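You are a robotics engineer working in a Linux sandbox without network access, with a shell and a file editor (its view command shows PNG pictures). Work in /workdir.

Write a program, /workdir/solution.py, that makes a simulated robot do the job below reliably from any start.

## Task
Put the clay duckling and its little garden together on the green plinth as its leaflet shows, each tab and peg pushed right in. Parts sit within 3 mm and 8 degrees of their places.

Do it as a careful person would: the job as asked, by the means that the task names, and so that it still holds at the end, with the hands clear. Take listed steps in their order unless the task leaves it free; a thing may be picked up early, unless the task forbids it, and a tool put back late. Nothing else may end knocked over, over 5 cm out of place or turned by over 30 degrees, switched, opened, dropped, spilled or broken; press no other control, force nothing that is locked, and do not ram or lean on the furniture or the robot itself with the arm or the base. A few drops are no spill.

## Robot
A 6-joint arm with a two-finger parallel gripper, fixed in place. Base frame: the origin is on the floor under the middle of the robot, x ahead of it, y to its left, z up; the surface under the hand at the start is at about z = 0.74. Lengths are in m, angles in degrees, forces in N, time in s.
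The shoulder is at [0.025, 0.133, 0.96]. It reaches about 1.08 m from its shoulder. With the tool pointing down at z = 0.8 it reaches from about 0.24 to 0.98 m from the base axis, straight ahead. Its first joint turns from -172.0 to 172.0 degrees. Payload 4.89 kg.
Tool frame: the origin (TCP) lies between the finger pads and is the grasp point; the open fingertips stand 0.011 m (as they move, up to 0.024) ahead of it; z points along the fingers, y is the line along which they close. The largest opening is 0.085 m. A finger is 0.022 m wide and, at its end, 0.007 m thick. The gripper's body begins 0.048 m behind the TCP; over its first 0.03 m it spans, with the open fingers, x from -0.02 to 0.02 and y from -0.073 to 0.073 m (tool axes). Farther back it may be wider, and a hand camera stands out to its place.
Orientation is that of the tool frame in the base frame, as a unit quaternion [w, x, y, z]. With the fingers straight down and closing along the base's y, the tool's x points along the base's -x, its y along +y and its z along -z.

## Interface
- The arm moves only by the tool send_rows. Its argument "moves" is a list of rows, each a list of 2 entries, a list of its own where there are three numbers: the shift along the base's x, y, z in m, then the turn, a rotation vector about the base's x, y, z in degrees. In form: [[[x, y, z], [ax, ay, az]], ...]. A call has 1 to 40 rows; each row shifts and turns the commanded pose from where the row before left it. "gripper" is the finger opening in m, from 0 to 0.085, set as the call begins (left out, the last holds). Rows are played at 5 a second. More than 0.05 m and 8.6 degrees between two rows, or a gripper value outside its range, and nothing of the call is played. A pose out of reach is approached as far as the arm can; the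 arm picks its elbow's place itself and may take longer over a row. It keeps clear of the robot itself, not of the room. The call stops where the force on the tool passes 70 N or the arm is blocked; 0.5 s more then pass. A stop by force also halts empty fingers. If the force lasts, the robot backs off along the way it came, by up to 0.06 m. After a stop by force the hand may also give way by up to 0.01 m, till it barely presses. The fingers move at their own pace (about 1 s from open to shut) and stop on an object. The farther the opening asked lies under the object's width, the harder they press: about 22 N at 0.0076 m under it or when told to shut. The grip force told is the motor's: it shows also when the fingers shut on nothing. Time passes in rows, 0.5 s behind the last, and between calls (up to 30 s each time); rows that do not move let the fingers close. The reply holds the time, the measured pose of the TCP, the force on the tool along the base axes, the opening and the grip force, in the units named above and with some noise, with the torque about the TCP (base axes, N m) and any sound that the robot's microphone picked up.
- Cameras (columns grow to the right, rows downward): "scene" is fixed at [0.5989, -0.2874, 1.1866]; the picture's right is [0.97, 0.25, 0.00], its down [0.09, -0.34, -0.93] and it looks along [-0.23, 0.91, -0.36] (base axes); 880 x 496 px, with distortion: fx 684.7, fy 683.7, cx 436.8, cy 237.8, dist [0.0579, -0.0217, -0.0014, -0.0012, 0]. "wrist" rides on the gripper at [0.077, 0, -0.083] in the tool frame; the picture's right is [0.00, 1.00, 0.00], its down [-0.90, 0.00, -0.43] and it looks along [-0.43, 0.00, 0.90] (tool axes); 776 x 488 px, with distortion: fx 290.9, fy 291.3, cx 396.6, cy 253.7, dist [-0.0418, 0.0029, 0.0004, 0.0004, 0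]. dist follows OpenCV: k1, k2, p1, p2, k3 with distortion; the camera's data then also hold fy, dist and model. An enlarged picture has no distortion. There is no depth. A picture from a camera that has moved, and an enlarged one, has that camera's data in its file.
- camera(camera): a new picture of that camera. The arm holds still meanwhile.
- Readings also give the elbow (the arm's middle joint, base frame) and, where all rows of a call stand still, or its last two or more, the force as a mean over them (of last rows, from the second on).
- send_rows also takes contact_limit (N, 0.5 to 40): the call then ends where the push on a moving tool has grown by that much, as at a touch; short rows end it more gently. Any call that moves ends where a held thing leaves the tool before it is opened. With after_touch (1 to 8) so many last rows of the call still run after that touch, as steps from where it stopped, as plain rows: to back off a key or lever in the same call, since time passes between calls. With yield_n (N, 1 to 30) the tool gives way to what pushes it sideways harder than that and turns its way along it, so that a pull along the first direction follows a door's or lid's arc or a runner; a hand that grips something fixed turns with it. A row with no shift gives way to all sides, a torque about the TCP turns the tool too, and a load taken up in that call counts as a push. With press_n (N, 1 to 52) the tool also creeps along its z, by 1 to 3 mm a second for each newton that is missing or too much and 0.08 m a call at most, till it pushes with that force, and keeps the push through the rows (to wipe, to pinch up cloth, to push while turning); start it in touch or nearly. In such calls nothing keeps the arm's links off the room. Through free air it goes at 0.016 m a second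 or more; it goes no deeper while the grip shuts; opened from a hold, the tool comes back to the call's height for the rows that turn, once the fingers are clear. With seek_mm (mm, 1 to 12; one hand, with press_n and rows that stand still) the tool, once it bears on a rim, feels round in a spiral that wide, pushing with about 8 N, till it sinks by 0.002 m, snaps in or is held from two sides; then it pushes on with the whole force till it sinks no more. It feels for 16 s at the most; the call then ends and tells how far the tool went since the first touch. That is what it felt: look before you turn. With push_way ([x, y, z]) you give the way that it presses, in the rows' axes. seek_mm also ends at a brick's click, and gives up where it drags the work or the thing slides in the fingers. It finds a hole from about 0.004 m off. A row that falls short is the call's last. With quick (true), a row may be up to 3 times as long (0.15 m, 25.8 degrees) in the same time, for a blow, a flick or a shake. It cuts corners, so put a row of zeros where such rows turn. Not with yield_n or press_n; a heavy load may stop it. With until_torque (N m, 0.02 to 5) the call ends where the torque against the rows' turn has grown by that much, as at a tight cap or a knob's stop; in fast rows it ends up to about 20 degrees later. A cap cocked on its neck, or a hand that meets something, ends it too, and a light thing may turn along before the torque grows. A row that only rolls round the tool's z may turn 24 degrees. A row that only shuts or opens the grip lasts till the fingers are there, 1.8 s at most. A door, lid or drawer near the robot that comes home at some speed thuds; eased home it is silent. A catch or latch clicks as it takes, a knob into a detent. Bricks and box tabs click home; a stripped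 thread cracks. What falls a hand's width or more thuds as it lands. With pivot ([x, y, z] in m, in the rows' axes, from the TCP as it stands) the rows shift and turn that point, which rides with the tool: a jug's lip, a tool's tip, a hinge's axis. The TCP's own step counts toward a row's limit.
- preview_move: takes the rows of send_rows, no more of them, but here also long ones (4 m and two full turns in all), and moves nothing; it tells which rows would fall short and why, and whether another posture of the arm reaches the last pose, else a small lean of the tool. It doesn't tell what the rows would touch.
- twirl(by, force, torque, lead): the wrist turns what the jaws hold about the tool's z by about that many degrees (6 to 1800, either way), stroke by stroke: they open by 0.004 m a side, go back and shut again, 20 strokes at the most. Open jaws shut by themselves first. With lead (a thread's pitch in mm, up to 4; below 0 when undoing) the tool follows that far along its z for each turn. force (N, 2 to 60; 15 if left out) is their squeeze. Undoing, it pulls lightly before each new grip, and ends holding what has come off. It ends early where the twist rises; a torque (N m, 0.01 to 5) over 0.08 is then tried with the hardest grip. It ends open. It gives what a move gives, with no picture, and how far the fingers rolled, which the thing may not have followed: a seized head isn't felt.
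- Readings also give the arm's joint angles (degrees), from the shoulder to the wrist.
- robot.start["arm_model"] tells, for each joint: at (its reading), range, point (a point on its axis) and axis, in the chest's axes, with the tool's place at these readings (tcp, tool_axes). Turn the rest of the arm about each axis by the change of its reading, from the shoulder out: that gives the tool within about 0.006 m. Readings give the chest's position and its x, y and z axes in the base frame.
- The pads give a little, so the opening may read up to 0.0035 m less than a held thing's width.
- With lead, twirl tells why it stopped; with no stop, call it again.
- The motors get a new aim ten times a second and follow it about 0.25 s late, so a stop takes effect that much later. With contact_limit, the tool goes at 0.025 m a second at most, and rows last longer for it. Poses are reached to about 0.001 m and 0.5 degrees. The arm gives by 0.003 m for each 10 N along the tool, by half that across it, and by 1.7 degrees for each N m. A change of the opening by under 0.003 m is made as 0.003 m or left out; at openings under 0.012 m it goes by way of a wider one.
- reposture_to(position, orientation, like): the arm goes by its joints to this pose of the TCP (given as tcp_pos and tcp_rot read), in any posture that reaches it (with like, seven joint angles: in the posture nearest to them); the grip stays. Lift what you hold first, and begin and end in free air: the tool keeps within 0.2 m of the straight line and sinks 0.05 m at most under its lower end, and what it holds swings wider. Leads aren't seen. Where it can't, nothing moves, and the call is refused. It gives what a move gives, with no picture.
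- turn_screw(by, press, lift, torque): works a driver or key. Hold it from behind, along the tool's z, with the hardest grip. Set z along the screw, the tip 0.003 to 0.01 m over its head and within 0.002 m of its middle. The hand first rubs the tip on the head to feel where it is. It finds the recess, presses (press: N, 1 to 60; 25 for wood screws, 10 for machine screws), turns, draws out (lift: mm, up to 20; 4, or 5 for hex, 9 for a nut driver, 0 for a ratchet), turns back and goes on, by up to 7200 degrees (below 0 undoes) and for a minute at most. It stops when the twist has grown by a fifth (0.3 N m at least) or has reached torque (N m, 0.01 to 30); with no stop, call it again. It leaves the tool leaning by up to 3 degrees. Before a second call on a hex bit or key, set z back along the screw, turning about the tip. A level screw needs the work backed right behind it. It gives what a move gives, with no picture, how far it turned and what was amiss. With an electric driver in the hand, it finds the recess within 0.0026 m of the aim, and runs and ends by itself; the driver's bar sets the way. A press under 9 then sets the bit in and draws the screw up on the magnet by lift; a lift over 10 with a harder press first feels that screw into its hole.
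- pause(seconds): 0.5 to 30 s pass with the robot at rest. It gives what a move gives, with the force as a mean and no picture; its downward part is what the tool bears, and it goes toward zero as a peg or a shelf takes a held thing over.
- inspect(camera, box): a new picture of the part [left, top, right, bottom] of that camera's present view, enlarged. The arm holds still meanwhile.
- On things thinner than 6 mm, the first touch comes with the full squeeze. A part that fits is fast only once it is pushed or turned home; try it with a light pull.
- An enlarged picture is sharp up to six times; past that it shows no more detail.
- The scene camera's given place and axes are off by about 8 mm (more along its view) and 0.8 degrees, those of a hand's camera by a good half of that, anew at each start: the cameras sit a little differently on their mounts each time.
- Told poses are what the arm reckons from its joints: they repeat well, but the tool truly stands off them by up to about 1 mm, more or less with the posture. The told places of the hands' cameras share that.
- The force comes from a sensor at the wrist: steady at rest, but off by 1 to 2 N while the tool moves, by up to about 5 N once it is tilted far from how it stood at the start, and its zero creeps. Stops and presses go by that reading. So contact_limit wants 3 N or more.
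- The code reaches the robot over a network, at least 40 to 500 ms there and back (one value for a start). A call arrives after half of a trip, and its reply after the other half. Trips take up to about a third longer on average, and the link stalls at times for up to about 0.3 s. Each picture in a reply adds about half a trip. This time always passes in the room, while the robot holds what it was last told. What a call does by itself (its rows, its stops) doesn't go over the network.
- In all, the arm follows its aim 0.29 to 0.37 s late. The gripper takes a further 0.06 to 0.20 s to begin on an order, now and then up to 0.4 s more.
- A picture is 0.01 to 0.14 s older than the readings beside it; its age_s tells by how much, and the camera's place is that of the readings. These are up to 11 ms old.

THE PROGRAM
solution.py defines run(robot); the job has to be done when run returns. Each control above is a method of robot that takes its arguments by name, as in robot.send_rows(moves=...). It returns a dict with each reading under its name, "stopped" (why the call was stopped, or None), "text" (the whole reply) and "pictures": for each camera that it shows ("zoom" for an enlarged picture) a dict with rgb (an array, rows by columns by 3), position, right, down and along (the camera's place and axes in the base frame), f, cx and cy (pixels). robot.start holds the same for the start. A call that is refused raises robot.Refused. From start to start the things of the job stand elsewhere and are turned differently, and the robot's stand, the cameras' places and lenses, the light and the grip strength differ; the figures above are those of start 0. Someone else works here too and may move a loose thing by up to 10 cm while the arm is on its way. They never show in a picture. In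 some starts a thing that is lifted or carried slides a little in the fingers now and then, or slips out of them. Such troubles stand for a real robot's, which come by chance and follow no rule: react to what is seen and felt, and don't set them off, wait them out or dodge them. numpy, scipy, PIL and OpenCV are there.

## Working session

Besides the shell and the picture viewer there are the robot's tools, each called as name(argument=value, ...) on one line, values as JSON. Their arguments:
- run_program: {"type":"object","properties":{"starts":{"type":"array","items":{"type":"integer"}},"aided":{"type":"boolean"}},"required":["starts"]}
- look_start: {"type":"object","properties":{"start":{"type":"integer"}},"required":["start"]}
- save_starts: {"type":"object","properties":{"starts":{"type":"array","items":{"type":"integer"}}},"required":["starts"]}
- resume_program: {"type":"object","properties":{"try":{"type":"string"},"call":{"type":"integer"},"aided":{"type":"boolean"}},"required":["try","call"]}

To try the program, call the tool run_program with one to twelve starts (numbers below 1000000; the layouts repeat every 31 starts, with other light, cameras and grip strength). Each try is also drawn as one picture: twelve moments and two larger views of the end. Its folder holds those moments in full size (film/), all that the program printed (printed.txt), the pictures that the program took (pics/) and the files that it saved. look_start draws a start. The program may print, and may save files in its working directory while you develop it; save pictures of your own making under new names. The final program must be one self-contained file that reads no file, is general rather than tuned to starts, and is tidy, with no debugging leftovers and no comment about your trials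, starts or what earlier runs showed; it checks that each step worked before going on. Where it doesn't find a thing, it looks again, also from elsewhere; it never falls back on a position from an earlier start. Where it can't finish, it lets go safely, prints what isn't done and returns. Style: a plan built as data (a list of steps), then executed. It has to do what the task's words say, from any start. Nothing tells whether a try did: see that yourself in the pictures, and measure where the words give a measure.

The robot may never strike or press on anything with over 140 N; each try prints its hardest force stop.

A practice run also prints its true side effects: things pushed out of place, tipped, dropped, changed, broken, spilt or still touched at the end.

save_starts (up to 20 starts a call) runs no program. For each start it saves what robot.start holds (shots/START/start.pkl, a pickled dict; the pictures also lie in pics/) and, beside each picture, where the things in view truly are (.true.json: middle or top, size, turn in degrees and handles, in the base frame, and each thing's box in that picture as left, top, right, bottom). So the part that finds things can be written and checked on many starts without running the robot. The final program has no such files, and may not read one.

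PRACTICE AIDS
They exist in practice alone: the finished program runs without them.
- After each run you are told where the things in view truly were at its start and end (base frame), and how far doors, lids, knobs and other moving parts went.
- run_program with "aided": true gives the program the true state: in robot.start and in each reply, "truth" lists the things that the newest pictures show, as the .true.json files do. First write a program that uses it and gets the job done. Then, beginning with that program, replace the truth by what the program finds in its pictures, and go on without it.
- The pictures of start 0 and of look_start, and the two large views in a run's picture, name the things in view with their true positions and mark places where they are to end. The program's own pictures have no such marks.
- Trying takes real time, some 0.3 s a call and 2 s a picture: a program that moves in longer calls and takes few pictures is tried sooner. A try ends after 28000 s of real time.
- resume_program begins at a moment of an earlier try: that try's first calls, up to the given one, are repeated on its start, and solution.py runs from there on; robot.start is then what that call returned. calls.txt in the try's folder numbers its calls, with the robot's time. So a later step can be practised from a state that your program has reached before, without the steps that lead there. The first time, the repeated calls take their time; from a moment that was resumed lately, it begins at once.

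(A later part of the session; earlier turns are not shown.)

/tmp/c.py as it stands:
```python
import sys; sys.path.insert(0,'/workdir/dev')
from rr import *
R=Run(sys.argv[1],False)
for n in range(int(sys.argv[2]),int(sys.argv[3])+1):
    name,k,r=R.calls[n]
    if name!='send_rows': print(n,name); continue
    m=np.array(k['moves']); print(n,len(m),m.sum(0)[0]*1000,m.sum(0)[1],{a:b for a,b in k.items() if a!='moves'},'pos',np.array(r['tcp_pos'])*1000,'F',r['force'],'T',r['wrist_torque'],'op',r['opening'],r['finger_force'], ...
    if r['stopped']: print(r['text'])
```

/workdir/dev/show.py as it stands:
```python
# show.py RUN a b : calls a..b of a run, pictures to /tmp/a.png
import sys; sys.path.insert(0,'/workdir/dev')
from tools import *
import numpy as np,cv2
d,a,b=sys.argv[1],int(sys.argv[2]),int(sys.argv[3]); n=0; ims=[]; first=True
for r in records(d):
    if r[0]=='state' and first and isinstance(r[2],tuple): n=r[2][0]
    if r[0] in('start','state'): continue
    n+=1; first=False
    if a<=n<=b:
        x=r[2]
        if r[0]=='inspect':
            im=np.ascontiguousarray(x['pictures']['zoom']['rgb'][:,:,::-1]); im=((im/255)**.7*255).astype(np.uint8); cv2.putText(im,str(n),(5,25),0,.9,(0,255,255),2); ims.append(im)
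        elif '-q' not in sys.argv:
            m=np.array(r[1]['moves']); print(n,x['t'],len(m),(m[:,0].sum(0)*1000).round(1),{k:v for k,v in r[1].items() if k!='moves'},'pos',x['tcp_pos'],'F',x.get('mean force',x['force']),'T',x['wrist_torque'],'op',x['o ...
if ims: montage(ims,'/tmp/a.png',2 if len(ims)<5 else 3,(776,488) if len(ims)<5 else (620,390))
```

run_program(starts=[2182,2201,2203,2205,2207,2208,2211,2212,2216,2217,2218,2219], aided=true)

```text
start 2182: the program ran to its end; ended at 1675 s after 877 calls; force stops 0; side effects: none; picture: runs/034_start2182/film.png
truly, at the start (base frame, m): green plinth middle [0.472, 0.559, 0.802], turned 117.0 degrees; duckling foot middle [0.29, 0.908, 0.748], turned 156.0 degrees; duckling foot middle [0.283, 0.5, 0.748], turned 108.0 degrees; clay toadstool middle [0.559, 0.758, 0.762], turned 88.0 degrees; clay tulip middle [0.143, 0.732, 0.747], turned -109.0 degrees; egg ornament middle [0.513, 0.706, 0.76], turned 39.0 degrees; duckling body middle [0.728, 0.461, 0.763], turned -120.0 degrees; duckling wing middle [0.331, 0.867, 0.747], turned 63.0 degrees; duckling wing middle [0.565, 0.654, 0.746], turned -61.0 degrees; duckling tail middle [0.238, 0.842, 0.746], turned 9.0 degrees; bow collar middle [0.602, 0.398, 0.745], turned 119.0 degrees; duckling head middle [0.63, 0.695, 0.758], turned -34.0 degrees; duckling beak middle [0.651, 0.601, 0.745], turned -84.0 degrees; duckling hat middle [0.457, 0.369, 0.751], turned 58.0 degrees; hat bobble middle [0.397, 0.933, 0.752], turned -110.0 degrees; carousel bunny middle [0.693, 0.308, 0.786], turned -45.0 degrees
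truly, at the end (base frame, m): green plinth middle [0.472, 0.559, 0.802], turned 117.0 degrees; duckling foot middle [0.49, 0.588, 0.762], turned 133.0 degrees; duckling foot middle [0.506, 0.556, 0.762], turned 101.0 degrees; clay toadstool middle [0.525, 0.523, 0.773], turned 167.0 degrees; clay tulip middle [0.408, 0.592, 0.778], turned -76.0 degrees; egg ornament middle [0.474, 0.623, 0.77], turned 86.0 degrees; duckling body middle [0.463, 0.555, 0.785], turned 118.0 degrees; duckling wing middle [0.478, 0.527, 0.801], turned -153.0 degrees; duckling wing middle [0.448, 0.584, 0.801], turned 28.0 degrees; duckling tail middle [0.439, 0.543, 0.802], turned -62.0 degrees; bow collar middle [0.465, 0.556, 0.813], turned 118.0 degrees; duckling head middle [0.463, 0.555, 0.836], turned 118.0 degrees; duckling beak middle [0.485, 0.567, 0.836], turned 117.0 degrees; duckling hat middle [0.464, 0.555, 0.865], turned 117.0 degrees; hat bobble middle [0.464, 0.555, 0.881], turned 32.0 degrees; slotted drying block middle [0.334, 0.744, 0.75], turned -45.0 degrees

start 2201: the program ran to its end; ended at 1535 s after 756 calls; force stops 0; side effects: none; picture: runs/034_start2201/film.png
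truly, at the start (base frame, m): green plinth middle [0.459, 0.582, 0.802], turned -44.0 degrees; duckling foot middle [0.161, 0.567, 0.748], turned 44.0 degrees; duckling foot middle [0.363, 0.532, 0.748], turned -175.0 degrees; clay toadstool middle [0.495, 0.694, 0.762], turned -17.0 degrees; clay tulip middle [0.455, 0.853, 0.747], turned -157.0 degrees; egg ornament middle [0.435, 0.769, 0.76], turned -144.0 degrees; duckling body middle [0.363, 0.427, 0.763], turned -88.0 degrees; duckling wing middle [0.218, 0.555, 0.746], turned -28.0 degrees; duckling wing middle [0.376, 0.829, 0.746], turned 129.0 degrees; duckling tail middle [0.294, 0.747, 0.746], turned 77.0 degrees; bow collar middle [0.686, 0.46, 0.745], turned 59.0 degrees; duckling head middle [0.529, 0.471, 0.758], turned 77.0 degrees; duckling beak middle [0.587, 0.537, 0.745], turned 45.0 degrees; duckling hat middle [0.591, 0.345, 0.751], turned -173.0 degrees; hat bobble middle [0.568, 0.63, 0.752], turned -154.0 degrees; slotted drying block middle [0.263, 0.673, 0.75], turned -45.0 degrees
truly, at the end (base frame, m): green plinth middle [0.459, 0.582, 0.802], turned -44.0 degrees; duckling foot middle [0.452, 0.55, 0.762], turned -30.0 degrees; duckling foot middle [0.426, 0.575, 0.762], turned -60.0 degrees; clay toadstool middle [0.398, 0.6, 0.773], turned 66.0 degrees; clay tulip middle [0.53, 0.572, 0.778], turned -19.0 degrees; egg ornament middle [0.478, 0.521, 0.77], turned 37.0 degrees; duckling body middle [0.466, 0.589, 0.785], turned -46.0 degrees; duckling wing middle [0.489, 0.566, 0.801], turned 44.0 degrees; duckling wing middle [0.443, 0.612, 0.801], turned -135.0 degrees; duckling tail middle [0.486, 0.608, 0.802], turned 134.0 degrees; bow collar middle [0.464, 0.588,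 0.813], turned -44.0 degrees; duckling head middle [0.466, 0.59, 0.836], turned -44.0 degrees; duckling beak middle [0.449, 0.572, 0.836], turned -44.0 degrees; duckling hat middle [0.466, 0.59, 0.865], turned -43.0 degrees; hat bobble middle [0.466, 0.59, 0.881], turned -112.0 degrees; slotted drying block middle [0.263, 0.673, 0.75], turned -45.0 degrees

start 2203: the program ran to its end; ended at 1763 s after 922 calls; force stops 0; side effects: none; picture: runs/034_start2203/film.png
truly, at the start (base frame, m): green plinth middle [0.519, 0.617, 0.802], turned -43.0 degrees; duckling foot middle [0.127, 0.668, 0.748], turned -178.0 degrees; duckling foot middle [0.405, 0.966, 0.748], turned -73.0 degrees; clay toadstool middle [0.303, 0.897, 0.762], turned -176.0 degrees; clay tulip middle [0.2, 0.527, 0.747], turned 138.0 degrees; egg ornament middle [0.37, 0.568, 0.76], turned 13.0 degrees; duckling body middle [0.644, 0.423, 0.763], turned -30.0 degrees; duckling wing middle [0.28, 0.838, 0.747], turned 141.0 degrees; duckling wing middle [0.224, 0.802, 0.746], turned 125.0 degrees; duckling tail middle [0.628, 0.527, 0.746], turned -139.0 degrees; bow collar middle [0.468, 0.467, 0.745], turned 90.0 degrees; duckling head middle [0.706, 0.553, 0.758], turned -114.0 degrees; duckling beak middle [0.297, 0.672, 0.745], turned -9.0 degrees; duckling hat middle [0.503, 0.391, 0.751], turned 57.0 degrees; hat bobble middle [0.472, 0.852, 0.752], turned 14.0 degrees
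truly, at the end (base frame, m): green plinth middle [0.519, 0.617, 0.802], turned -43.0 degrees; duckling foot middle [0.513, 0.584, 0.762], turned -29.0 degrees; duckling foot middle [0.487, 0.608, 0.762], turned -58.0 degrees; clay toadstool middle [0.458, 0.633, 0.773], turned 129.0 degrees; clay tulip middle [0.591, 0.608, 0.778], turned 169.0 degrees; egg ornament middle [0.539, 0.557, 0.77], turned 42.0 degrees; duckling body middle [0.526, 0.624, 0.785], turned -46.0 degrees; duckling wing middle [0.549, 0.601, 0.801], turned 46.0 degrees; duckling wing middle [0.504, 0.648, 0.801], turned -137.0 degrees; duckling tail middle [0.546, 0.644, 0.802], turned 134.0 degrees; bow collar middle [0.524, 0.623, 0.813], turned -44.0 degrees; duckling head middle [0.526, 0.624, 0.836], turned -44.0 degrees; duckling beak middle [0.509, 0.606, 0.836], turned -44.0 degrees; duckling hat middle [0.526, 0.624, 0.865], turned -43.0 degrees; hat bobble middle [0.526, 0.624, 0.881], turned 119.0 degrees; carousel bunny middle [0.693, 0.308, 0.786], turned -45.0 degrees

start 2205: the program ran to its end; ended at 1541 s after 849 calls; force stops 0; side effects: none; picture: runs/034_start2205/film.png
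truly, at the start (base frame, m): green plinth middle [0.521, 0.564, 0.802], turned -45.0 degrees; duckling foot middle [0.177, 0.707, 0.751], turned 120.0 degrees; duckling foot middle [0.224, 0.627, 0.748], turned 18.0 degrees; clay toadstool middle [0.426, 0.796, 0.762], turned 32.0 degrees; clay tulip middle [0.179, 0.744, 0.747], turned 108.0 degrees; egg ornament middle [0.506, 0.768, 0.76], turned 3.0 degrees; duckling body middle [0.628, 0.484, 0.763], turned -93.0 degrees; duckling wing middle [0.453, 0.877, 0.746], turned -107.0 degrees; duckling wing middle [0.262, 0.803, 0.746], turned 136.0 degrees; duckling tail middle [0.39, 0.468, 0.746], turned -47.0 degrees; bow collar middle [0.434, 0.438, 0.745], turned -57.0 degrees; duckling head middle [0.737, 0.44, 0.758], turned 4.0 degrees; duckling beak middle [0.471, 0.354, 0.745], turned 146.0 degrees; duckling hat middle [0.561, 0.306, 0.751], turned 140.0 degrees; hat bobble middle [0.676, 0.547, 0.752], turned 80.0 degrees; slotted drying block middle [0.334, 0.673, 0.75], turned -45.0 degrees
truly, at the end (base frame, m): green plinth middle [0.521, 0.564, 0.802], turned -45.0 degrees; duckling foot middle [0.514, 0.531, 0.762], turned -29.0 degrees; duckling foot middle [0.488, 0.556, 0.762], turned -61.0 degrees; clay toadstool middle [0.461, 0.582, 0.773], turned 22.0 degrees; clay tulip middle [0.592, 0.553, 0.778], turned 36.0 degrees; egg ornament middle [0.54, 0.503, 0.77], turned 156.0 degrees; duckling body middle [0.529, 0.57, 0.785], turned -45.0 degrees; duckling wing middle [0.552, 0.548, 0.801], turned -134.0 degrees; duckling wing middle [0.505, 0.593, 0.801], turned 46.0 degrees; duckling tail middle [0.548, 0.59, 0.802], turned 135.0 degrees; bow collar middle [0.526, 0.569, 0.813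], turned -46.0 degrees; duckling head middle [0.528, 0.571, 0.836], turned -46.0 degrees; duckling beak middle [0.511, 0.553, 0.836], turned -46.0 degrees; duckling hat middle [0.528, 0.571, 0.865], turned -41.0 degrees; hat bobble middle [0.528, 0.571, 0.881], turned -143.0 degrees; slotted drying block middle [0.334, 0.673, 0.75], turned -45.0 degrees

start 2207: the program ran to its end; ended at 1989 s after 963 calls; force stops 0; side effects: none; picture: runs/034_start2207/film.png
truly, at the start (base frame, m): green plinth middle [0.471, 0.585, 0.802], turned -68.0 degrees; duckling foot middle [0.175, 0.773, 0.751], turned 3.0 degrees; duckling foot middle [0.283, 0.548, 0.748], turned -100.0 degrees; clay toadstool middle [0.315, 0.503, 0.762], turned -138.0 degrees; clay tulip middle [0.241, 0.482, 0.747], turned -113.0 degrees; egg ornament middle [0.357, 0.53, 0.76], turned 82.0 degrees; duckling body middle [0.392, 0.478, 0.763], turned 145.0 degrees; duckling wing middle [0.143, 0.498, 0.746], turned -96.0 degrees; duckling wing middle [0.347, 0.941, 0.746], turned 32.0 degrees; duckling tail middle [0.095, 0.612, 0.746], turned 18.0 degrees; bow collar middle [0.52, 0.365, 0.745], turned 63.0 degrees; duckling head middle [0.607, 0.457, 0.758], turned -142.0 degrees; duckling beak middle [0.531, 0.462, 0.745], turned -28.0 degrees; duckling hat middle [0.31, 0.434, 0.751], turned 135.0 degrees; hat bobble middle [0.239, 0.823, 0.752], turned -24.0 degrees; slotted drying block middle [0.263, 0.673, 0.75], turned -45.0 degrees
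truly, at the end (base frame, m): green plinth middle [0.471, 0.586, 0.802], turned -68.0 degrees; duckling foot middle [0.438, 0.591, 0.762], turned -84.0 degrees; duckling foot middle [0.452, 0.558, 0.762], turned -52.0 degrees; clay toadstool middle [0.422, 0.626, 0.773], turned -136.0 degrees; clay tulip middle [0.532, 0.548, 0.778], turned -135.0 degrees; egg ornament middle [0.465, 0.522, 0.77], turned 74.0 degrees; duckling body middle [0.48, 0.589, 0.785], turned -68.0 degrees; duckling wing middle [0.493, 0.559, 0.801], turned 23.0 degrees; duckling wing middle [0.468, 0.619, 0.801], turned -159.0 degrees; duckling tail middle [0.506, 0.6, 0.802], turned 112.0 degrees; bow collar middle [0.478, 0.589, 0.813], turned -68.0 degrees; duckling head middle [0.481, 0.589, 0.836], turned -67.0 degrees; duckling beak middle [0.457, 0.58, 0.836], turned -68.0 degrees; duckling hat middle [0.48, 0.589, 0.865], turned -68.0 degrees; hat bobble middle [0.481, 0.589, 0.881], turned 89.0 degrees; carousel bunny middle [0.623, 0.237, 0.786], turned -45.0 degrees

start 2208: the program ran to its end; ended at 1896 s after 906 calls; force stops 0; side effects: none; picture: runs/034_start2208/film.png
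truly, at the start (base frame, m): green plinth middle [0.562, 0.525, 0.802], turned -44.0 degrees; duckling foot middle [0.276, 0.532, 0.748], turned -11.0 degrees; duckling foot middle [0.529, 0.738, 0.748], turned -55.0 degrees; clay toadstool middle [0.572, 0.674, 0.762], turned 58.0 degrees; clay tulip middle [0.344, 0.807, 0.747], turned 22.0 degrees; egg ornament middle [0.441, 0.691, 0.754], turned 21.0 degrees; duckling body middle [0.657, 0.358, 0.763], turned -149.0 degrees; duckling wing middle [0.528, 0.866, 0.746], turned -17.0 degrees; duckling wing middle [0.439, 0.87, 0.746], turned 176.0 degrees; duckling tail middle [0.17, 0.615, 0.746], turned 108.0 degrees; bow collar middle [0.482, 0.24, 0.745], turned 10.0 degrees; duckling head middle [0.458, 0.388, 0.758], turned 158.0 degrees; duckling beak middle [0.654, 0.618, 0.745], turned -84.0 degrees; duckling hat middle [0.711, 0.447, 0.751], turned -33.0 degrees; hat bobble middle [0.518, 0.447, 0.752], turned 169.0 degrees; carousel bunny middle [0.729, 0.202, 0.786], turned -45.0 degrees
truly, at the end (base frame, m): green plinth middle [0.562, 0.525, 0.802], turned -44.0 degrees; duckling foot middle [0.555, 0.492, 0.762], turned -29.0 degrees; duckling foot middle [0.53, 0.517, 0.762], turned -61.0 degrees; clay toadstool middle [0.501, 0.543, 0.773], turned 82.0 degrees; clay tulip middle [0.634, 0.515, 0.778], turned -82.0 degrees; egg ornament middle [0.581, 0.465, 0.77], turned 174.0 degrees; duckling body middle [0.57, 0.532, 0.785], turned -46.0 degrees; duckling wing middle [0.592, 0.509, 0.801], turned 44.0 degrees; duckling wing middle [0.547, 0.555, 0.801], turned -136.0 degrees; duckling tail middle [0.589, 0.552, 0.802], turned 134.0 degrees; bow collar middle [0.568, 0.531, 0.813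], turned -44.0 degrees; duckling head middle [0.569, 0.533, 0.836], turned -44.0 degrees; duckling beak middle [0.552, 0.515, 0.836], turned -44.0 degrees; duckling hat middle [0.57, 0.532, 0.865], turned -45.0 degrees; hat bobble middle [0.57, 0.532, 0.881], turned -135.0 degrees; carousel bunny middle [0.729, 0.202, 0.786], turned -45.0 degrees

start 2211: the program ran to its end; ended at 1506 s after 790 calls; force stops 0; side effects: none; picture: runs/034_start2211/film.png
truly, at the start (base frame, m): green plinth middle [0.529, 0.531, 0.802], turned -46.0 degrees; duckling foot middle [0.395, 0.524, 0.748], turned 106.0 degrees; duckling foot middle [0.581, 0.893, 0.748], turned 110.0 degrees; clay toadstool middle [0.254, 0.681, 0.762], turned -112.0 degrees; clay tulip middle [0.658, 0.484, 0.747], turned 155.0 degrees; egg ornament middle [0.702, 0.617, 0.76], turned -22.0 degrees; duckling body middle [0.745, 0.527, 0.763], turned -37.0 degrees; duckling wing middle [0.654, 0.579, 0.746], turned 3.0 degrees; duckling wing middle [0.603, 0.619, 0.746], turned 93.0 degrees; duckling tail middle [0.61, 0.702, 0.746], turned 86.0 degrees; bow collar middle [0.647, 0.332, 0.745], turned -6.0 degrees; duckling head middle [0.572, 0.29, 0.758], turned -177.0 degrees; duckling beak middle [0.337, 0.575, 0.745], turned -110.0 degrees; duckling hat middle [0.472, 0.396, 0.751], turned 107.0 degrees; hat bobble middle [0.581, 0.771, 0.752], turned 126.0 degrees; carousel bunny middle [0.764, 0.237, 0.786], turned -45.0 degrees
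truly, at the end (base frame, m): green plinth middle [0.529, 0.531, 0.802], turned -46.0 degrees; duckling foot middle [0.496, 0.524, 0.762], turned -62.0 degrees; duckling foot middle [0.521, 0.498, 0.762], turned -30.0 degrees; clay toadstool middle [0.469, 0.55, 0.773], turned -171.0 degrees; clay tulip middle [0.6, 0.518, 0.778], turned -131.0 degrees; egg ornament middle [0.546, 0.469, 0.77], turned 25.0 degrees; duckling body middle [0.536, 0.537, 0.785], turned -47.0 degrees; duckling wing middle [0.558, 0.513, 0.801], turned 43.0 degrees; duckling wing middle [0.514, 0.561, 0.801], turned -138.0 degrees; duckling tail middle [0.556, 0.556, 0.802], turned 133.0 degrees; bow collar middle [0.534, 0.536, 0.813], turned -46.0 degrees; duckling head middle [0.536, 0.538, 0.836], turned -46.0 degrees; duckling beak middle [0.518, 0.52, 0.836], turned -47.0 degrees; duckling hat middle [0.536, 0.537, 0.865], turned 135.0 degrees; hat bobble middle [0.537, 0.537, 0.881], turned -152.0 degrees; slotted drying block middle [0.404, 0.673, 0.75], turned -45.0 degrees

start 2212: the program ran to its end; ended at 2110 s after 962 calls; force stops 0; side effects: none; picture: runs/034_start2212/film.png
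truly, at the start (base frame, m): green plinth middle [0.475, 0.546, 0.802], turned 46.0 degrees; duckling foot middle [0.29, 0.575, 0.748], turned 107.0 degrees; duckling foot middle [0.418, 0.92, 0.748], turned 135.0 degrees; clay toadstool middle [0.231, 0.823, 0.762], turned 161.0 degrees; clay tulip middle [0.481, 0.694, 0.747], turned 129.0 degrees; egg ornament middle [0.359, 0.491, 0.76], turned -11.0 degrees; duckling body middle [0.662, 0.413, 0.763], turned 28.0 degrees; duckling wing middle [0.196, 0.625, 0.747], turned -159.0 degrees; duckling wing middle [0.561, 0.716, 0.746], turned -43.0 degrees; duckling tail middle [0.166, 0.747, 0.747], turned 146.0 degrees; bow collar middle [0.675, 0.531, 0.745], turned -65.0 degrees; duckling head middle [0.628, 0.583, 0.758], turned 135.0 degrees; duckling beak middle [0.578, 0.637, 0.745], turned -15.0 degrees; duckling hat middle [0.458, 0.344, 0.751], turned -17.0 degrees; hat bobble middle [0.297, 0.893, 0.752], turned 116.0 degrees; slotted drying block middle [0.298, 0.709, 0.75], turned -45.0 degrees
truly, at the end (base frame, m): green plinth middle [0.475, 0.562, 0.802], turned 42.0 degrees; duckling foot middle [0.481, 0.529, 0.762], turned 26.0 degrees; duckling foot middle [0.508, 0.553, 0.762], turned 58.0 degrees; clay toadstool middle [0.454, 0.503, 0.773], turned 32.0 degrees; clay tulip middle [0.49, 0.633, 0.778], turned -158.0 degrees; egg ornament middle [0.537, 0.577, 0.77], turned -95.0 degrees; duckling body middle [0.468, 0.57, 0.785], turned 46.0 degrees; duckling wing middle [0.491, 0.593, 0.801], turned 137.0 degrees; duckling wing middle [0.618, 0.545, 0.746], turned 58.0 degrees; duckling tail middle [0.449, 0.589, 0.802], turned -134.0 degrees; bow collar middle [0.675, 0.531, 0.745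], turned -65.0 degrees; duckling head middle [0.629, 0.583, 0.758], turned 134.0 degrees; duckling beak middle [0.564, 0.637, 0.745], turned 97.0 degrees; duckling hat middle [0.458, 0.344, 0.751], turned -17.0 degrees; hat bobble middle [0.297, 0.893, 0.752], turned 116.0 degrees; carousel bunny middle [0.658, 0.273, 0.786], turned -45.0 degrees

start 2216: the program ran to its end; ended at 1595 s after 739 calls; force stops 0; side effects: none; picture: runs/034_start2216/film.png
truly, at the start (base frame, m): green plinth middle [0.585, 0.604, 0.802], turned -42.0 degrees; duckling foot middle [0.243, 0.686, 0.748], turned -9.0 degrees; duckling foot middle [0.446, 0.529, 0.748], turned -63.0 degrees; clay toadstool middle [0.453, 0.942, 0.762], turned 10.0 degrees; clay tulip middle [0.338, 0.506, 0.747], turned -178.0 degrees; egg ornament middle [0.471, 0.883, 0.76], turned 87.0 degrees; duckling body middle [0.694, 0.402, 0.763], turned 1.0 degrees; duckling wing middle [0.493, 0.495, 0.747], turned -72.0 degrees; duckling wing middle [0.518, 0.527, 0.746], turned -32.0 degrees; duckling tail middle [0.682, 0.673, 0.747], turned -65.0 degrees; bow collar middle [0.785, 0.448, 0.745], turned 67.0 degrees; duckling head middle [0.484, 0.404, 0.758], turned -129.0 degrees; duckling beak middle [0.71, 0.522, 0.745], turned -159.0 degrees; duckling hat middle [0.564, 0.475, 0.751], turned 132.0 degrees; hat bobble middle [0.755, 0.571, 0.752], turned 117.0 degrees; carousel bunny middle [0.729, 0.272, 0.786], turned -45.0 degrees
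truly, at the end (base frame, m): green plinth middle [0.585, 0.604, 0.802], turned -42.0 degrees; duckling foot middle [0.58, 0.571, 0.762], turned -26.0 degrees; duckling foot middle [0.553, 0.595, 0.762], turned -60.0 degrees; clay toadstool middle [0.523, 0.62, 0.773], turned -49.0 degrees; clay tulip middle [0.656, 0.596, 0.778], turned 157.0 degrees; egg ornament middle [0.607, 0.544, 0.77], turned 59.0 degrees; duckling body middle [0.592, 0.611, 0.785], turned -43.0 degrees; duckling wing middle [0.568, 0.633, 0.801], turned -133.0 degrees; duckling wing middle [0.616, 0.589, 0.801], turned 48.0 degrees; duckling tail middle [0.611, 0.631, 0.802], turned 137.0 degrees; bow collar middle [0.59, 0.61, 0.813], turned -43.0 degrees; duckling head middle [0.592, 0.612, 0.836], turned -43.0 degrees; duckling beak middle [0.575, 0.594, 0.836], turned -43.0 degrees; duckling hat middle [0.592, 0.611, 0.865], turned -42.0 degrees; hat bobble middle [0.592, 0.611, 0.881], turned -110.0 degrees; slotted drying block middle [0.394, 0.719, 0.75], turned -44.0 degrees

start 2217: the program ran to its end; ended at 1300 s after 728 calls; force stops 0; side effects: none; picture: runs/034_start2217/film.png
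truly, at the start (base frame, m): green plinth middle [0.489, 0.519, 0.802], turned -41.0 degrees; duckling foot middle [0.388, 0.418, 0.748], turned -74.0 degrees; duckling foot middle [0.276, 0.433, 0.748], turned -6.0 degrees; clay toadstool middle [0.107, 0.626, 0.762], turned 34.0 degrees; clay tulip middle [0.317, 0.735, 0.747], turned -159.0 degrees; egg ornament middle [0.363, 0.5, 0.76], turned -174.0 degrees; duckling body middle [0.405, 0.304, 0.763], turned -28.0 degrees; duckling wing middle [0.511, 0.641, 0.746], turned -14.0 degrees; duckling wing middle [0.451, 0.873, 0.746], turned -61.0 degrees; duckling tail middle [0.592, 0.459, 0.746], turned 20.0 degrees; bow collar middle [0.609, 0.355, 0.745], turned -144.0 degrees; duckling head middle [0.656, 0.416, 0.758], turned 116.0 degrees; duckling beak middle [0.411, 0.81, 0.745], turned 136.0 degrees; duckling hat middle [0.488, 0.187, 0.751], turned -118.0 degrees; hat bobble middle [0.473, 0.385, 0.752], turned 138.0 degrees; carousel bunny middle [0.658, 0.202, 0.786], turned -45.0 degrees
truly, at the end (base frame, m): green plinth middle [0.489, 0.519, 0.802], turned -41.0 degrees; duckling foot middle [0.483, 0.486, 0.762], turned -26.0 degrees; duckling foot middle [0.457, 0.509, 0.762], turned -56.0 degrees; clay toadstool middle [0.427, 0.534, 0.773], turned -15.0 degrees; clay tulip middle [0.56, 0.513, 0.778], turned 30.0 degrees; egg ornament middle [0.511, 0.46, 0.77], turned 149.0 degrees; duckling body middle [0.495, 0.527, 0.785], turned -42.0 degrees; duckling wing middle [0.519, 0.505, 0.801], turned 48.0 degrees; duckling wing middle [0.471, 0.548, 0.801], turned -131.0 degrees; duckling tail middle [0.514, 0.547, 0.802], turned 138.0 degrees; bow collar middle [0.494, 0.525, 0.813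], turned -41.0 degrees; duckling head middle [0.496, 0.527, 0.836], turned -41.0 degrees; duckling beak middle [0.479, 0.508, 0.836], turned -41.0 degrees; duckling hat middle [0.496, 0.527, 0.865], turned -42.0 degrees; hat bobble middle [0.495, 0.527, 0.881], turned -134.0 degrees; slotted drying block middle [0.298, 0.638, 0.75], turned -45.0 degrees

start 2218: the program ran to its end; ended at 1455 s after 799 calls; force stops 0; side effects: none; picture: runs/034_start2218/film.png
truly, at the start (base frame, m): green plinth middle [0.418, 0.51, 0.802], turned -135.0 degrees; duckling foot middle [0.296, 0.773, 0.748], turned 120.0 degrees; duckling foot middle [0.266, 0.424, 0.748], turned 2.0 degrees; clay toadstool middle [0.166, 0.789, 0.762], turned -164.0 degrees; clay tulip middle [0.261, 0.886, 0.747], turned 49.0 degrees; egg ornament middle [0.218, 0.48, 0.76], turned 79.0 degrees; duckling body middle [0.477, 0.294, 0.763], turned -118.0 degrees; duckling wing middle [0.337, 0.871, 0.747], turned 31.0 degrees; duckling wing middle [0.46, 0.679, 0.746], turned 7.0 degrees; duckling tail middle [0.578, 0.438, 0.747], turned 58.0 degrees; bow collar middle [0.555, 0.371, 0.745], turned -85.0 degrees; duckling head middle [0.631, 0.396, 0.758], turned 149.0 degrees; duckling beak middle [0.379, 0.382, 0.745], turned -160.0 degrees; duckling hat middle [0.61, 0.489, 0.751], turned -126.0 degrees; hat bobble middle [0.36, 0.699, 0.752], turned 35.0 degrees; slotted drying block middle [0.261, 0.653, 0.75], turned -41.0 degrees
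truly, at the end (base frame, m): green plinth middle [0.418, 0.51, 0.802], turned -135.0 degrees; duckling foot middle [0.385, 0.518, 0.762], turned -119.0 degrees; duckling foot middle [0.41, 0.543, 0.762], turned -151.0 degrees; clay toadstool middle [0.436, 0.571, 0.773], turned -137.0 degrees; clay tulip middle [0.406, 0.439, 0.778], turned -67.0 degrees; egg ornament middle [0.357, 0.491, 0.77], turned -128.0 degrees; duckling body middle [0.425, 0.503, 0.785], turned -134.0 degrees; duckling wing middle [0.447, 0.526, 0.801], turned 136.0 degrees; duckling wing middle [0.402, 0.48, 0.801], turned 136.0 degrees; duckling tail middle [0.444, 0.484, 0.802], turned 46.0 degrees; bow collar middle [0.423, 0.505, 0.813], turned -135.0 degrees; duckling head middle [0.425, 0.503, 0.836], turned -135.0 degrees; duckling beak middle [0.407, 0.52, 0.836], turned -135.0 degrees; duckling hat middle [0.425, 0.503, 0.865], turned -133.0 degrees; hat bobble middle [0.425, 0.503, 0.881], turned 135.0 degrees; slotted drying block middle [0.261, 0.653, 0.75], turned -41.0 degrees

start 2219: the program ran to its end; ended at 1702 s after 815 calls; force stops 0; side effects: none; picture: runs/034_start2219/film.png
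truly, at the start (base frame, m): green plinth middle [0.45, 0.564, 0.802], turned -45.0 degrees; duckling foot middle [0.523, 0.484, 0.748], turned 123.0 degrees; duckling foot middle [0.383, 0.888, 0.748], turned 144.0 degrees; clay toadstool middle [0.124, 0.57, 0.762], turned 47.0 degrees; clay tulip middle [0.345, 0.495, 0.747], turned 87.0 degrees; egg ornament middle [0.58, 0.588, 0.76], turned -17.0 degrees; duckling body middle [0.627, 0.535, 0.763], turned 162.0 degrees; duckling wing middle [0.175, 0.593, 0.746], turned 82.0 degrees; duckling wing middle [0.287, 0.441, 0.746], turned 132.0 degrees; duckling tail middle [0.273, 0.504, 0.746], turned 170.0 degrees; bow collar middle [0.515, 0.658, 0.745], turned -110.0 degrees; duckling head middle [0.557, 0.411, 0.758], turned 47.0 degrees; duckling beak middle [0.399, 0.417, 0.745], turned 33.0 degrees; duckling hat middle [0.618, 0.378, 0.751], turned -114.0 degrees; hat bobble middle [0.18, 0.764, 0.752], turned 20.0 degrees; slotted drying block middle [0.263, 0.673, 0.75], turned -45.0 degrees
truly, at the end (base frame, m): green plinth middle [0.451, 0.564, 0.802], turned -45.0 degrees; duckling foot middle [0.417, 0.556, 0.762], turned -62.0 degrees; duckling foot middle [0.443, 0.531, 0.762], turned -29.0 degrees; clay toadstool middle [0.39, 0.582, 0.773], turned 69.0 degrees; clay tulip middle [0.521, 0.552, 0.778], turned -110.0 degrees; egg ornament middle [0.469, 0.503, 0.77], turned 43.0 degrees; duckling body middle [0.458, 0.571, 0.785], turned -47.0 degrees; duckling wing middle [0.436, 0.595, 0.801], turned -138.0 degrees; duckling wing middle [0.48, 0.547, 0.801], turned 43.0 degrees; duckling tail middle [0.478, 0.589, 0.802], turned 133.0 degrees; bow collar middle [0.456, 0.569, 0.813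], turned -45.0 degrees; duckling head middle [0.458, 0.571, 0.836], turned -45.0 degrees; duckling beak middle [0.44, 0.553, 0.836], turned -47.0 degrees; duckling hat middle [0.458, 0.571, 0.865], turned 134.0 degrees; hat bobble middle [0.458, 0.57, 0.881], turned 55.0 degrees; slotted drying block middle [0.263, 0.673, 0.75], turned -45.0 degrees
```

```bash
cd /workdir; for d in runs/034_*; do echo "== $d $(grep PRINT $d/log.txt | grep -v built | cut -c7-70 | sed 's/the arm was stopped (stopped in row [0-9]*//' | sort | uniq -c | tr -s ' ' | tr '\n' ';')"; done; grep -E "PRINT|grasp_for|stroke_for|find |== attempt|survey|lay_down|take" runs/034_start2212/log.txt | sed -n '/attempt left wing/,$p' | cut -c1-210 | head -90
```

```text
== runs/034_start2182  2 left wing: the fingers missed the wing; 1 right wing: : the held thin; 1 right wing: the fingers missed the wing; 1 toadstool: the toadstool is not where it was;
== runs/034_start2201  1 body: : the held thing left; 1 tail: the fingers missed the tail;
== runs/034_start2203 
== runs/034_start2205  1 body: : the held thing left; 1 head: no head is to be seen; 1 left wing: the fingers missed the wing; 1 right wing: : the held thi; 1 right wing: the fingers missed the wing;
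== runs/034_start2207  1 bobble: the bobble is not where it was; 1 left foot: the fingers missed the foot; 1 right wing: the fingers missed the wing;
== runs/034_start2208  1 right wing: : the held thin;
== runs/034_start2211  1 right wing: the fingers missed the wing;
== runs/034_start2212  1 : the held thing left the t; 1 Not done: left wing, collar, head, beak, hat, bobble.; 1 body: no body is to be seen; 1 body: the body is not where it was; 1 left wing: no wing is to be seen; 2 left wing: the fingers missed the wing; 1 left wing: the wing cannot be gripped; 25 left wing: there is no free path; 3 right wing: : the held thi; 2 right wing: : the held thin; 3 right wing: the fingers missed the wing; 1 right wing: the wing is not where it was;
== runs/034_start2216  2 right foot: : the held thin;
== runs/034_start2217 
== runs/034_start2218  1 right wing: the fingers missed the wing; 1 toadstool: the toadstool is not where it was;
== runs/034_start2219  1 body: : the held thing left; 2 body: no body is to be seen; 1 body: the body is not where it was; 1 head: : the held thing left; 2 left wing: the fingers missed the wing; 1 right wing: the fingers missed the wing;
#775 t1627 == attempt left wing
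PRINT left wing: no wing is to be seen
#775 t1627 == attempt left wing
#787 t1648 survey (6.7s) plinth s0.80 t0.0 y42.0 [e[ 1.  -0.2 -0. ] t0 y42.0]; head s0.54 t0.3 y135.7 [e[ 1.  -0.6  1.2] t0 y135.0]; wing s0.43 t116.6 y52.4 r63 [e[0.6 0.6 3.3] t83 y-20.0]; hat s0.60 t1.0 y-83.
#791 t1662 find (3.5s) wing s0.76 t82.3 y159.9 r72 [e[-0.1 -0.3  0.4] t83 y-20.0]
#791 t1662 grasp_for (6.4s) wing cost 19.0/10.7 w37.6 lean 8>7 goal z0.747 t82 y[-0.28  0.56  0.78]
#791 t1662 stroke_for (6.2s) None
PRINT left wing: the fingers missed the wing
#805 t1705 == attempt left wing
#810 t1718 find (3.5s) wing s0.73 t82.3 y-176.9 r76 [e[ 0.7 -1.  -0.3] t82 y5.0]
#810 t1718 grasp_for (7.2s) wing cost 25.8/19.8 w30.8 lean 15>15 goal z0.748 t82 y[-0.23  0.75  0.62]
#810 t1718 stroke_for (6.8s) None
PRINT left wing: the fingers missed the wing
#816 t1747 == attempt left wing
#821 t1756 find (3.4s) wing s0.64 t76.7 y-107.1 r77 [e[-0.1 -1.   0.8] t77 y73.0]
#821 t1756 grasp_for (8.0s) None
#821 t1756 stroke_for (7.2s) None
#821 t1756 grasp_for (8.1s) None
#821 t1756 stroke_for (7.2s) None
PRINT left wing: the wing cannot be gripped
#821 t1756 == attempt left wing
#825 t1794 find (3.4s) wing s0.71 t76.8 y-109.5 r77 [e[ 0.4 -1.1  0.9] t77 y73.0]
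#825 t1794 grasp_for (8.1s) None
#825 t1794 stroke_for (7.5s) None
#825 t1794 grasp_for (8.5s) wing cost 20.7/15.6 w13.8 lean 27>27 goal z0.748 t77 y[-0.26 -0.97 -0.  ]
#825 t1794 stroke_for (7.4s) wing way[-43.3  25.    0. ] z[-0.01 -0.01 -1.  ] y[-0.71  0.71  0.  ] at[44.24  9.55 33.53]
#884 t1915 == attempt left wing
#888 t1923 find (3.6s) wing s0.78 t83.0 y152.4 r17 [e[ 0.8 -0.6  0.3] t83 y152.0]
#888 t1923 grasp_for (2.6s) wing cost 8.6/8.6 w22.6 lean 19>16 goal z0.791 t59 y[-1.  0.  0.]
#894 t1941 take (0.1s) opening 21.7
PRINT left wing: there is no free path
#896 t1943 == attempt left wing
PRINT left wing: there is no free path
#898 t1946 == attempt left wing
PRINT left wing: there is no free path
#900 t1952 == attempt left wing
PRINT left wing: there is no free path
#902 t1957 == attempt left wing
PRINT left wing: there is no free path
#904 t1963 == attempt left wing
PRINT left wing: there is no free path
#906 t1968 == attempt left wing
PRINT left wing: there is no free path
#908 t1973 == attempt left wing
PRINT left wing: there is no free path
#910 t1978 == attempt left wing
PRINT left wing: there is no free path
#912 t1984 == attempt left wing
PRINT left wing: there is no free path
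#914 t1989 == attempt left wing
PRINT left wing: there is no free path
#916 t1994 == attempt left wing
PRINT left wing: there is no free path
#918 t2000 == attempt left wing
PRINT left wing: there is no free path
#920 t2005 == attempt left wing
PRINT left wing: there is no free path
#922 t2011 == attempt left wing
PRINT left wing: there is no free path
#924 t2016 == attempt left wing
PRINT left wing: there is no free path
#926 t2022 == attempt left wing
PRINT left wing: there is no free path
#928 t2027 == attempt left wing
PRINT left wing: there is no free path
#930 t2032 == attempt left wing
PRINT left wing: there is no free path
#932 t2038 == attempt left wing
PRINT left wing: there is no free path
#934 t2043 == attempt left wing
PRINT left wing: there is no free path
#936 t2048 == attempt left wing
PRINT left wing: there is no free path
#938 t2054 == attempt left wing
PRINT left wing: there is no free path
#940 t2058 == attempt left wing
PRINT left wing: there is no free path
#942 t2064 == attempt left wing
PRINT left wing: there is no free path
#944 t2069 == attempt end
PRINT the arm was stopped (stopped in row 3: the held thing left the tool)
#947 t2077 == attempt end
#960 t2100 survey (7.2s) plinth s0.85 t0.0 y42.0 [e[-0.1 -0.1 -0.1] t0 y42.0]; head s0.52 t1.7 y-43.9 [e[-0.3  0.2  1.5] t0 y134.0]; wing s0.70 t85.5 y-121.8 r-15 [e[ 0.1 -0.1  0.5] t86 y58.0]; hat s0.63 t0.6 y
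PRINT Not done: left wing, collar, head, beak, hat, bobble.
```

```bash
cd /workdir && python3 /tmp/c.py 034_start2212 889 902 | cut -c1-220 | grep -v "^[a-z]"; grep -n "" runs/034_start2212/log.txt | sed -n '/#888/,/#902/p' | cut -c1-220;  grep -E "PRINT|grasp_for|stroke_for|find |survey|lay_down|take|see_hold" runs/034_start2212/log.txt | sed -n '/wing s/,/#775/p' | grep -E "wing|take" | cut -c1-170 | tail -62; python3 dev/show.py 034_start2212 886 900 -q
```

```text
889 13 [-22.08  33.66 -51.89] [-22.23  -6.92 -42.65] {'gripper': np.float64(0.027100000000000003)} pos [530.3 613.4 821.5] F [0.4, 1.7, 0.1] T [-0.25, 0.06, 0.09] op 0.0273 0.1 None None
890 inspect
891 11 [-11.12   0.9  -31.86] [ 0.03  0.   -0.01] {'contact_limit': 4} pos [519.9 614.8 790.5] F [0.5, 1.4, 3.0] T [-0.22, 0.06, 0.09] op 0.0273 0.1 None None
892 3 [-0.82 -0.01 -1.77] [ 0.03  0.   -0.01] {} pos [519.8 614.7 790.4] F [1.6, 1.5, 5.9] T [-0.27, 0.01, 0.09] op 0.0273 0.1 None None
893 3 [0.   0.   1.75] [0. 0. 0.] {} pos [519.5 614.7 790.5] F [2.5, 2.8, 2.9] T [-0.21, 0.01, 0.11] op 0.0276 0.1 None None
894 1 [0 0 0] [0 0 0] {'gripper': 0.011600000000000003} pos [518.6 614.2 790.4] F [1.1, 1.4, 2.2] T [-0.31, 0.18, 0.11] op 0.0217 19.5 None None
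895 8 [11.2  -0.69 33.15] [0. 0. 0.] {} pos [530.1 614.  822.6] F [0.3, 2.0, -1.0] T [-0.28, 0.1, 0.08] op 0.0217 19.9 None None
896 inspect
897 3 [0. 0. 0.] [0. 0. 0.] {} pos [530.  614.  822.6] F [0.2, 1.8, -1.0] T [-0.26, 0.09, 0.08] op 0.0217 19.2 None None
898 inspect
899 3 [0. 0. 0.] [0. 0. 0.] {} pos [530.  614.  822.6] F [0.3, 1.7, -1.2] T [-0.25, 0.12, 0.07] op 0.0217 19.6 None None
900 inspect
901 3 [0. 0. 0.] [0. 0. 0.] {} pos [530.  614.  822.6] F [0.3, 1.5, -1.0] T [-0.22, 0.1, 0.06] op 0.0217 19.2 None None
902 inspect
336:#888 t1923 follow (0.0s) True plinth s0.85 t0.0 y42.0 [e[ 1.  -0.4  0. ] t0 y42.0] d[-0.06  0.06  0.1 ] r[-0.    0.   -0.01]
337:#888 t1923 find (3.6s) wing s0.78 t83.0 y152.4 r17 [e[ 0.8 -0.6  0.3] t83 y152.0]
338:#888 t1923 grasp_for (2.6s) wing cost 8.6/8.6 w22.6 lean 19>16 goal z0.791 t59 y[-1.  0.  0.]
339:#892 t1938 feel (0.0s) gone 0.0/2.5: 
340:#894 t1941 take (0.1s) opening 21.7
341:#896 t1943 see_hold (0.2s) True wing s0.79 t81.7 y151.5 r16 [e[ 0.6 -0.4  1.6] t82 y151.0] d[ 0.33 -0.86  0.93] r[-0.45  1.73  0.81]
342:#896 t1943 as_held (0.0s) cost 0.0
343:PRINT left wing: there is no free path
344:#896 t1943 == attempt left wing
345:#898 t1946 see_hold (0.2s) True wing s0.82 t81.7 y151.6 r16 [e[ 0.6 -0.4  1.5] t82 y151.0] d[0.02 0.1  0.06] r[-0.1  -0.   -0.06]
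346:#898 t1946 as_held (0.0s) cost 13.8
347:PRINT left wing: there is no free path
348:#898 t1946 == attempt left wing
349:#900 t1952 see_hold (0.2s) True wing s0.82 t81.5 y151.6 r16 [e[ 0.6 -0.4  1.5] t82 y151.0] d[ 0.01 -0.01  0.12] r[0.05 0.16 0.01]
350:#900 t1952 as_held (0.0s) cost 15.5
351:PRINT left wing: there is no free path
352:#900 t1952 == attempt left wing
353:#902 t1957 see_hold (0.2s) True wing s0.83 t81.5 y151.5 r16 [e[ 0.5 -0.4  1.5] t82 y151.0] d[ 0.02 -0.01  0.07] r[-0.07  0.09  0.04]
PRINT left wing: the fingers missed the wing
#821 t1756 find (3.4s) wing s0.64 t76.7 y-107.1 r77 [e[-0.1 -1.   0.8] t77 y73.0]
PRINT left wing: the wing cannot be gripped
#825 t1794 find (3.4s) wing s0.71 t76.8 y-109.5 r77 [e[ 0.4 -1.1  0.9] t77 y73.0]
#825 t1794 grasp_for (8.5s) wing cost 20.7/15.6 w13.8 lean 27>27 goal z0.748 t77 y[-0.26 -0.97 -0.  ]
#825 t1794 stroke_for (7.4s) wing way[-43.3  25.    0. ] z[-0.01 -0.01 -1.  ] y[-0.71  0.71  0.  ] at[44.24  9.55 33.53]
#888 t1923 find (3.6s) wing s0.78 t83.0 y152.4 r17 [e[ 0.8 -0.6  0.3] t83 y152.0]
#888 t1923 grasp_for (2.6s) wing cost 8.6/8.6 w22.6 lean 19>16 goal z0.791 t59 y[-1.  0.  0.]
#894 t1941 take (0.1s) opening 21.7
#896 t1943 see_hold (0.2s) True wing s0.79 t81.7 y151.5 r16 [e[ 0.6 -0.4  1.6] t82 y151.0] d[ 0.33 -0.86  0.93] r[-0.45  1.73  0.81]
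PRINT left wing: there is no free path
#898 t1946 see_hold (0.2s) True wing s0.82 t81.7 y151.6 r16 [e[ 0.6 -0.4  1.5] t82 y151.0] d[0.02 0.1  0.06] r[-0.1  -0.   -0.06]
PRINT left wing: there is no free path
#900 t1952 see_hold (0.2s) True wing s0.82 t81.5 y151.6 r16 [e[ 0.6 -0.4  1.5] t82 y151.0] d[ 0.01 -0.01  0.12] r[0.05 0.16 0.01]
PRINT left wing: there is no free path
#902 t1957 see_hold (0.2s) True wing s0.83 t81.5 y151.5 r16 [e[ 0.5 -0.4  1.5] t82 y151.0] d[ 0.02 -0.01  0.07] r[-0.07  0.09  0.04]
PRINT left wing: there is no free path
#904 t1963 see_hold (0.2s) True wing s0.82 t81.4 y151.5 r16 [e[ 0.5 -0.4  1.4] t82 y151.0] d[ 0.   -0.02  0.07] r[-0.01  0.07  0.05]
PRINT left wing: there is no free path
#906 t1968 see_hold (0.2s) True wing s0.83 t81.3 y151.5 r16 [e[ 0.5 -0.4  1.4] t81 y151.0] d[ 0.02 -0.01  0.08] r[0.04 0.09 0.01]
PRINT left wing: there is no free path
#908 t1973 see_hold (0.2s) True wing s0.83 t81.3 y151.5 r16 [e[ 0.5 -0.3  1.4] t81 y151.0] d[0.02 0.01 0.04] r[-0.04  0.05 -0.01]
PRINT left wing: there is no free path
#910 t1978 see_hold (0.2s) True wing s0.83 t81.2 y151.5 r16 [e[ 0.5 -0.4  1.3] t81 y151.0] d[ 0.   -0.    0.03] r[-0.05  0.06  0.01]
PRINT left wing: there is no free path
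#912 t1984 see_hold (0.2s) True wing s0.84 t81.2 y151.5 r16 [e[ 0.5 -0.3  1.3] t81 y151.0] d[ 0.04 -0.07 -0.  ] r[-0.02  0.01  0.02]
PRINT left wing: there is no free path
#914 t1989 see_hold (0.2s) True wing s0.83 t81.2 y151.4 r16 [e[ 0.5 -0.3  1.3] t81 y151.0] d[-0.01  0.04  0.05] r[0.06 0.07 0.01]
PRINT left wing: there is no free path
#916 t1994 see_hold (0.2s) True wing s0.83 t81.1 y151.4 r16 [e[ 0.5 -0.3  1.3] t81 y151.0] d[-0.01  0.02  0.02] r[-0.04  0.02  0.01]
PRINT left wing: there is no free path
#918 t2000 see_hold (0.2s) True wing s0.83 t81.1 y151.5 r16 [e[ 0.5 -0.3  1.3] t81 y151.0] d[ 0.   -0.01  0.02] r[ 0.04  0.02 -0.03]
PRINT left wing: there is no free path
#920 t2005 see_hold (0.2s) True wing s0.84 t81.1 y151.4 r16 [e[ 0.5 -0.3  1.3] t81 y151.0] d[ 0.02 -0.    0.02] r[0.   0.04 0.01]
PRINT left wing: there is no free path
#922 t2011 see_hold (0.2s) True wing s0.84 t81.1 y151.4 r16 [e[ 0.5 -0.3  1.3] t81 y151.0] d[ 0.02 -0.01  0.04] r[ 0.03  0.02 -0.01]
PRINT left wing: there is no free path
#924 t2016 see_hold (0.2s) True wing s0.83 t81.0 y151.4 r16 [e[ 0.5 -0.3  1.2] t81 y151.0] d[ 0.01 -0.    0.03] r[-0.07  0.05  0.01]
PRINT left wing: there is no free path
#926 t2022 see_hold (0.2s) True wing s0.83 t81.0 y151.4 r16 [e[ 0.5 -0.3  1.2] t81 y151.0] d[-0.02 -0.02  0.04] r[0.06 0.02 0.04]
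PRINT left wing: there is no free path
#928 t2027 see_hold (0.2s) True wing s0.83 t81.0 y151.4 r16 [e[ 0.4 -0.3  1.2] t81 y151.0] d[-0.01 -0.02  0.06] r[0.05 0.01 0.01]
PRINT left wing: there is no free path
#930 t2032 see_hold (0.2s) True wing s0.82 t81.0 y151.3 r16 [e[ 0.4 -0.3  1.1] t81 y151.0] d[-0.   -0.01  0.05] r[-0.    0.03  0.02]
PRINT left wing: there is no free path
#932 t2038 see_hold (0.2s) True wing s0.82 t81.0 y151.3 r16 [e[ 0.4 -0.3  1.2] t81 y151.0] d[ 0.   -0.02 -0.02] r[0.07 0.01 0.01]
PRINT left wing: there is no free path
#934 t2043 see_hold (0.2s) True wing s0.80 t81.0 y151.3 r16 [e[ 0.4 -0.3  1.1] t81 y151.0] d[ 0.02 -0.01  0.04] r[0.   0.03 0.03]
PRINT left wing: there is no free path
#936 t2048 see_hold (0.2s) True wing s0.82 t81.0 y151.3 r16 [e[ 0.4 -0.3  1.1] t81 y151.0] d[-0.02 -0.01  0.01] r[0.04 0.   0.  ]
PRINT left wing: there is no free path
#938 t2054 see_hold (0.2s) True wing s0.82 t81.0 y151.3 r16 [e[ 0.4 -0.3  1.1] t81 y151.0] d[ 0.01 -0.01  0.  ] r[-0.    0.01  0.01]
PRINT left wing: there is no free path
#940 t2058 see_hold (0.2s) True wing s0.80 t80.9 y151.3 r16 [e[ 0.4 -0.3  1.1] t81 y151.0] d[-0.01 -0.01  0.04] r[0.03 0.02 0.02]
PRINT left wing: there is no free path
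#942 t2064 see_hold (0.2s) True wing s0.82 t80.9 y151.3 r16 [e[ 0.5 -0.3  1.1] t81 y151.0] d[ 0.05  0.09 -0.01] r[-0.12 -0.   -0.01]
PRINT left wing: there is no free path
#944 t2069 see_hold (0.2s) True wing s0.82 t80.9 y151.2 r16 [e[ 0.4 -0.3  1.1] t81 y151.0] d[ 0.03 -0.1  -0.  ] r[-0.    0.02  0.08]
PRINT left wing: there is no free path
#946 t2075 see_hold (0.2s) True wing s0.80 t80.9 y151.2 r16 [e[ 0.4 -0.2  1.1] t81 y151.0] d[ 0.01 -0.06  0.07] r[ 0.18  0.02 -0.03]
#960 t2100 survey (7.2s) plinth s0.85 t0.0 y42.0 [e[-0.1 -0.1 -0.1] t0 y42.0]; head s0.52 t1.7 y-43.9 [e[-0.3  0.2  1.5] t0 y134.0]; wing s0.70 t85.5 y-121.8 r-15 [e[ 0.1
PRINT Not done: left wing, collar, head, beak, hat, bobble.
```

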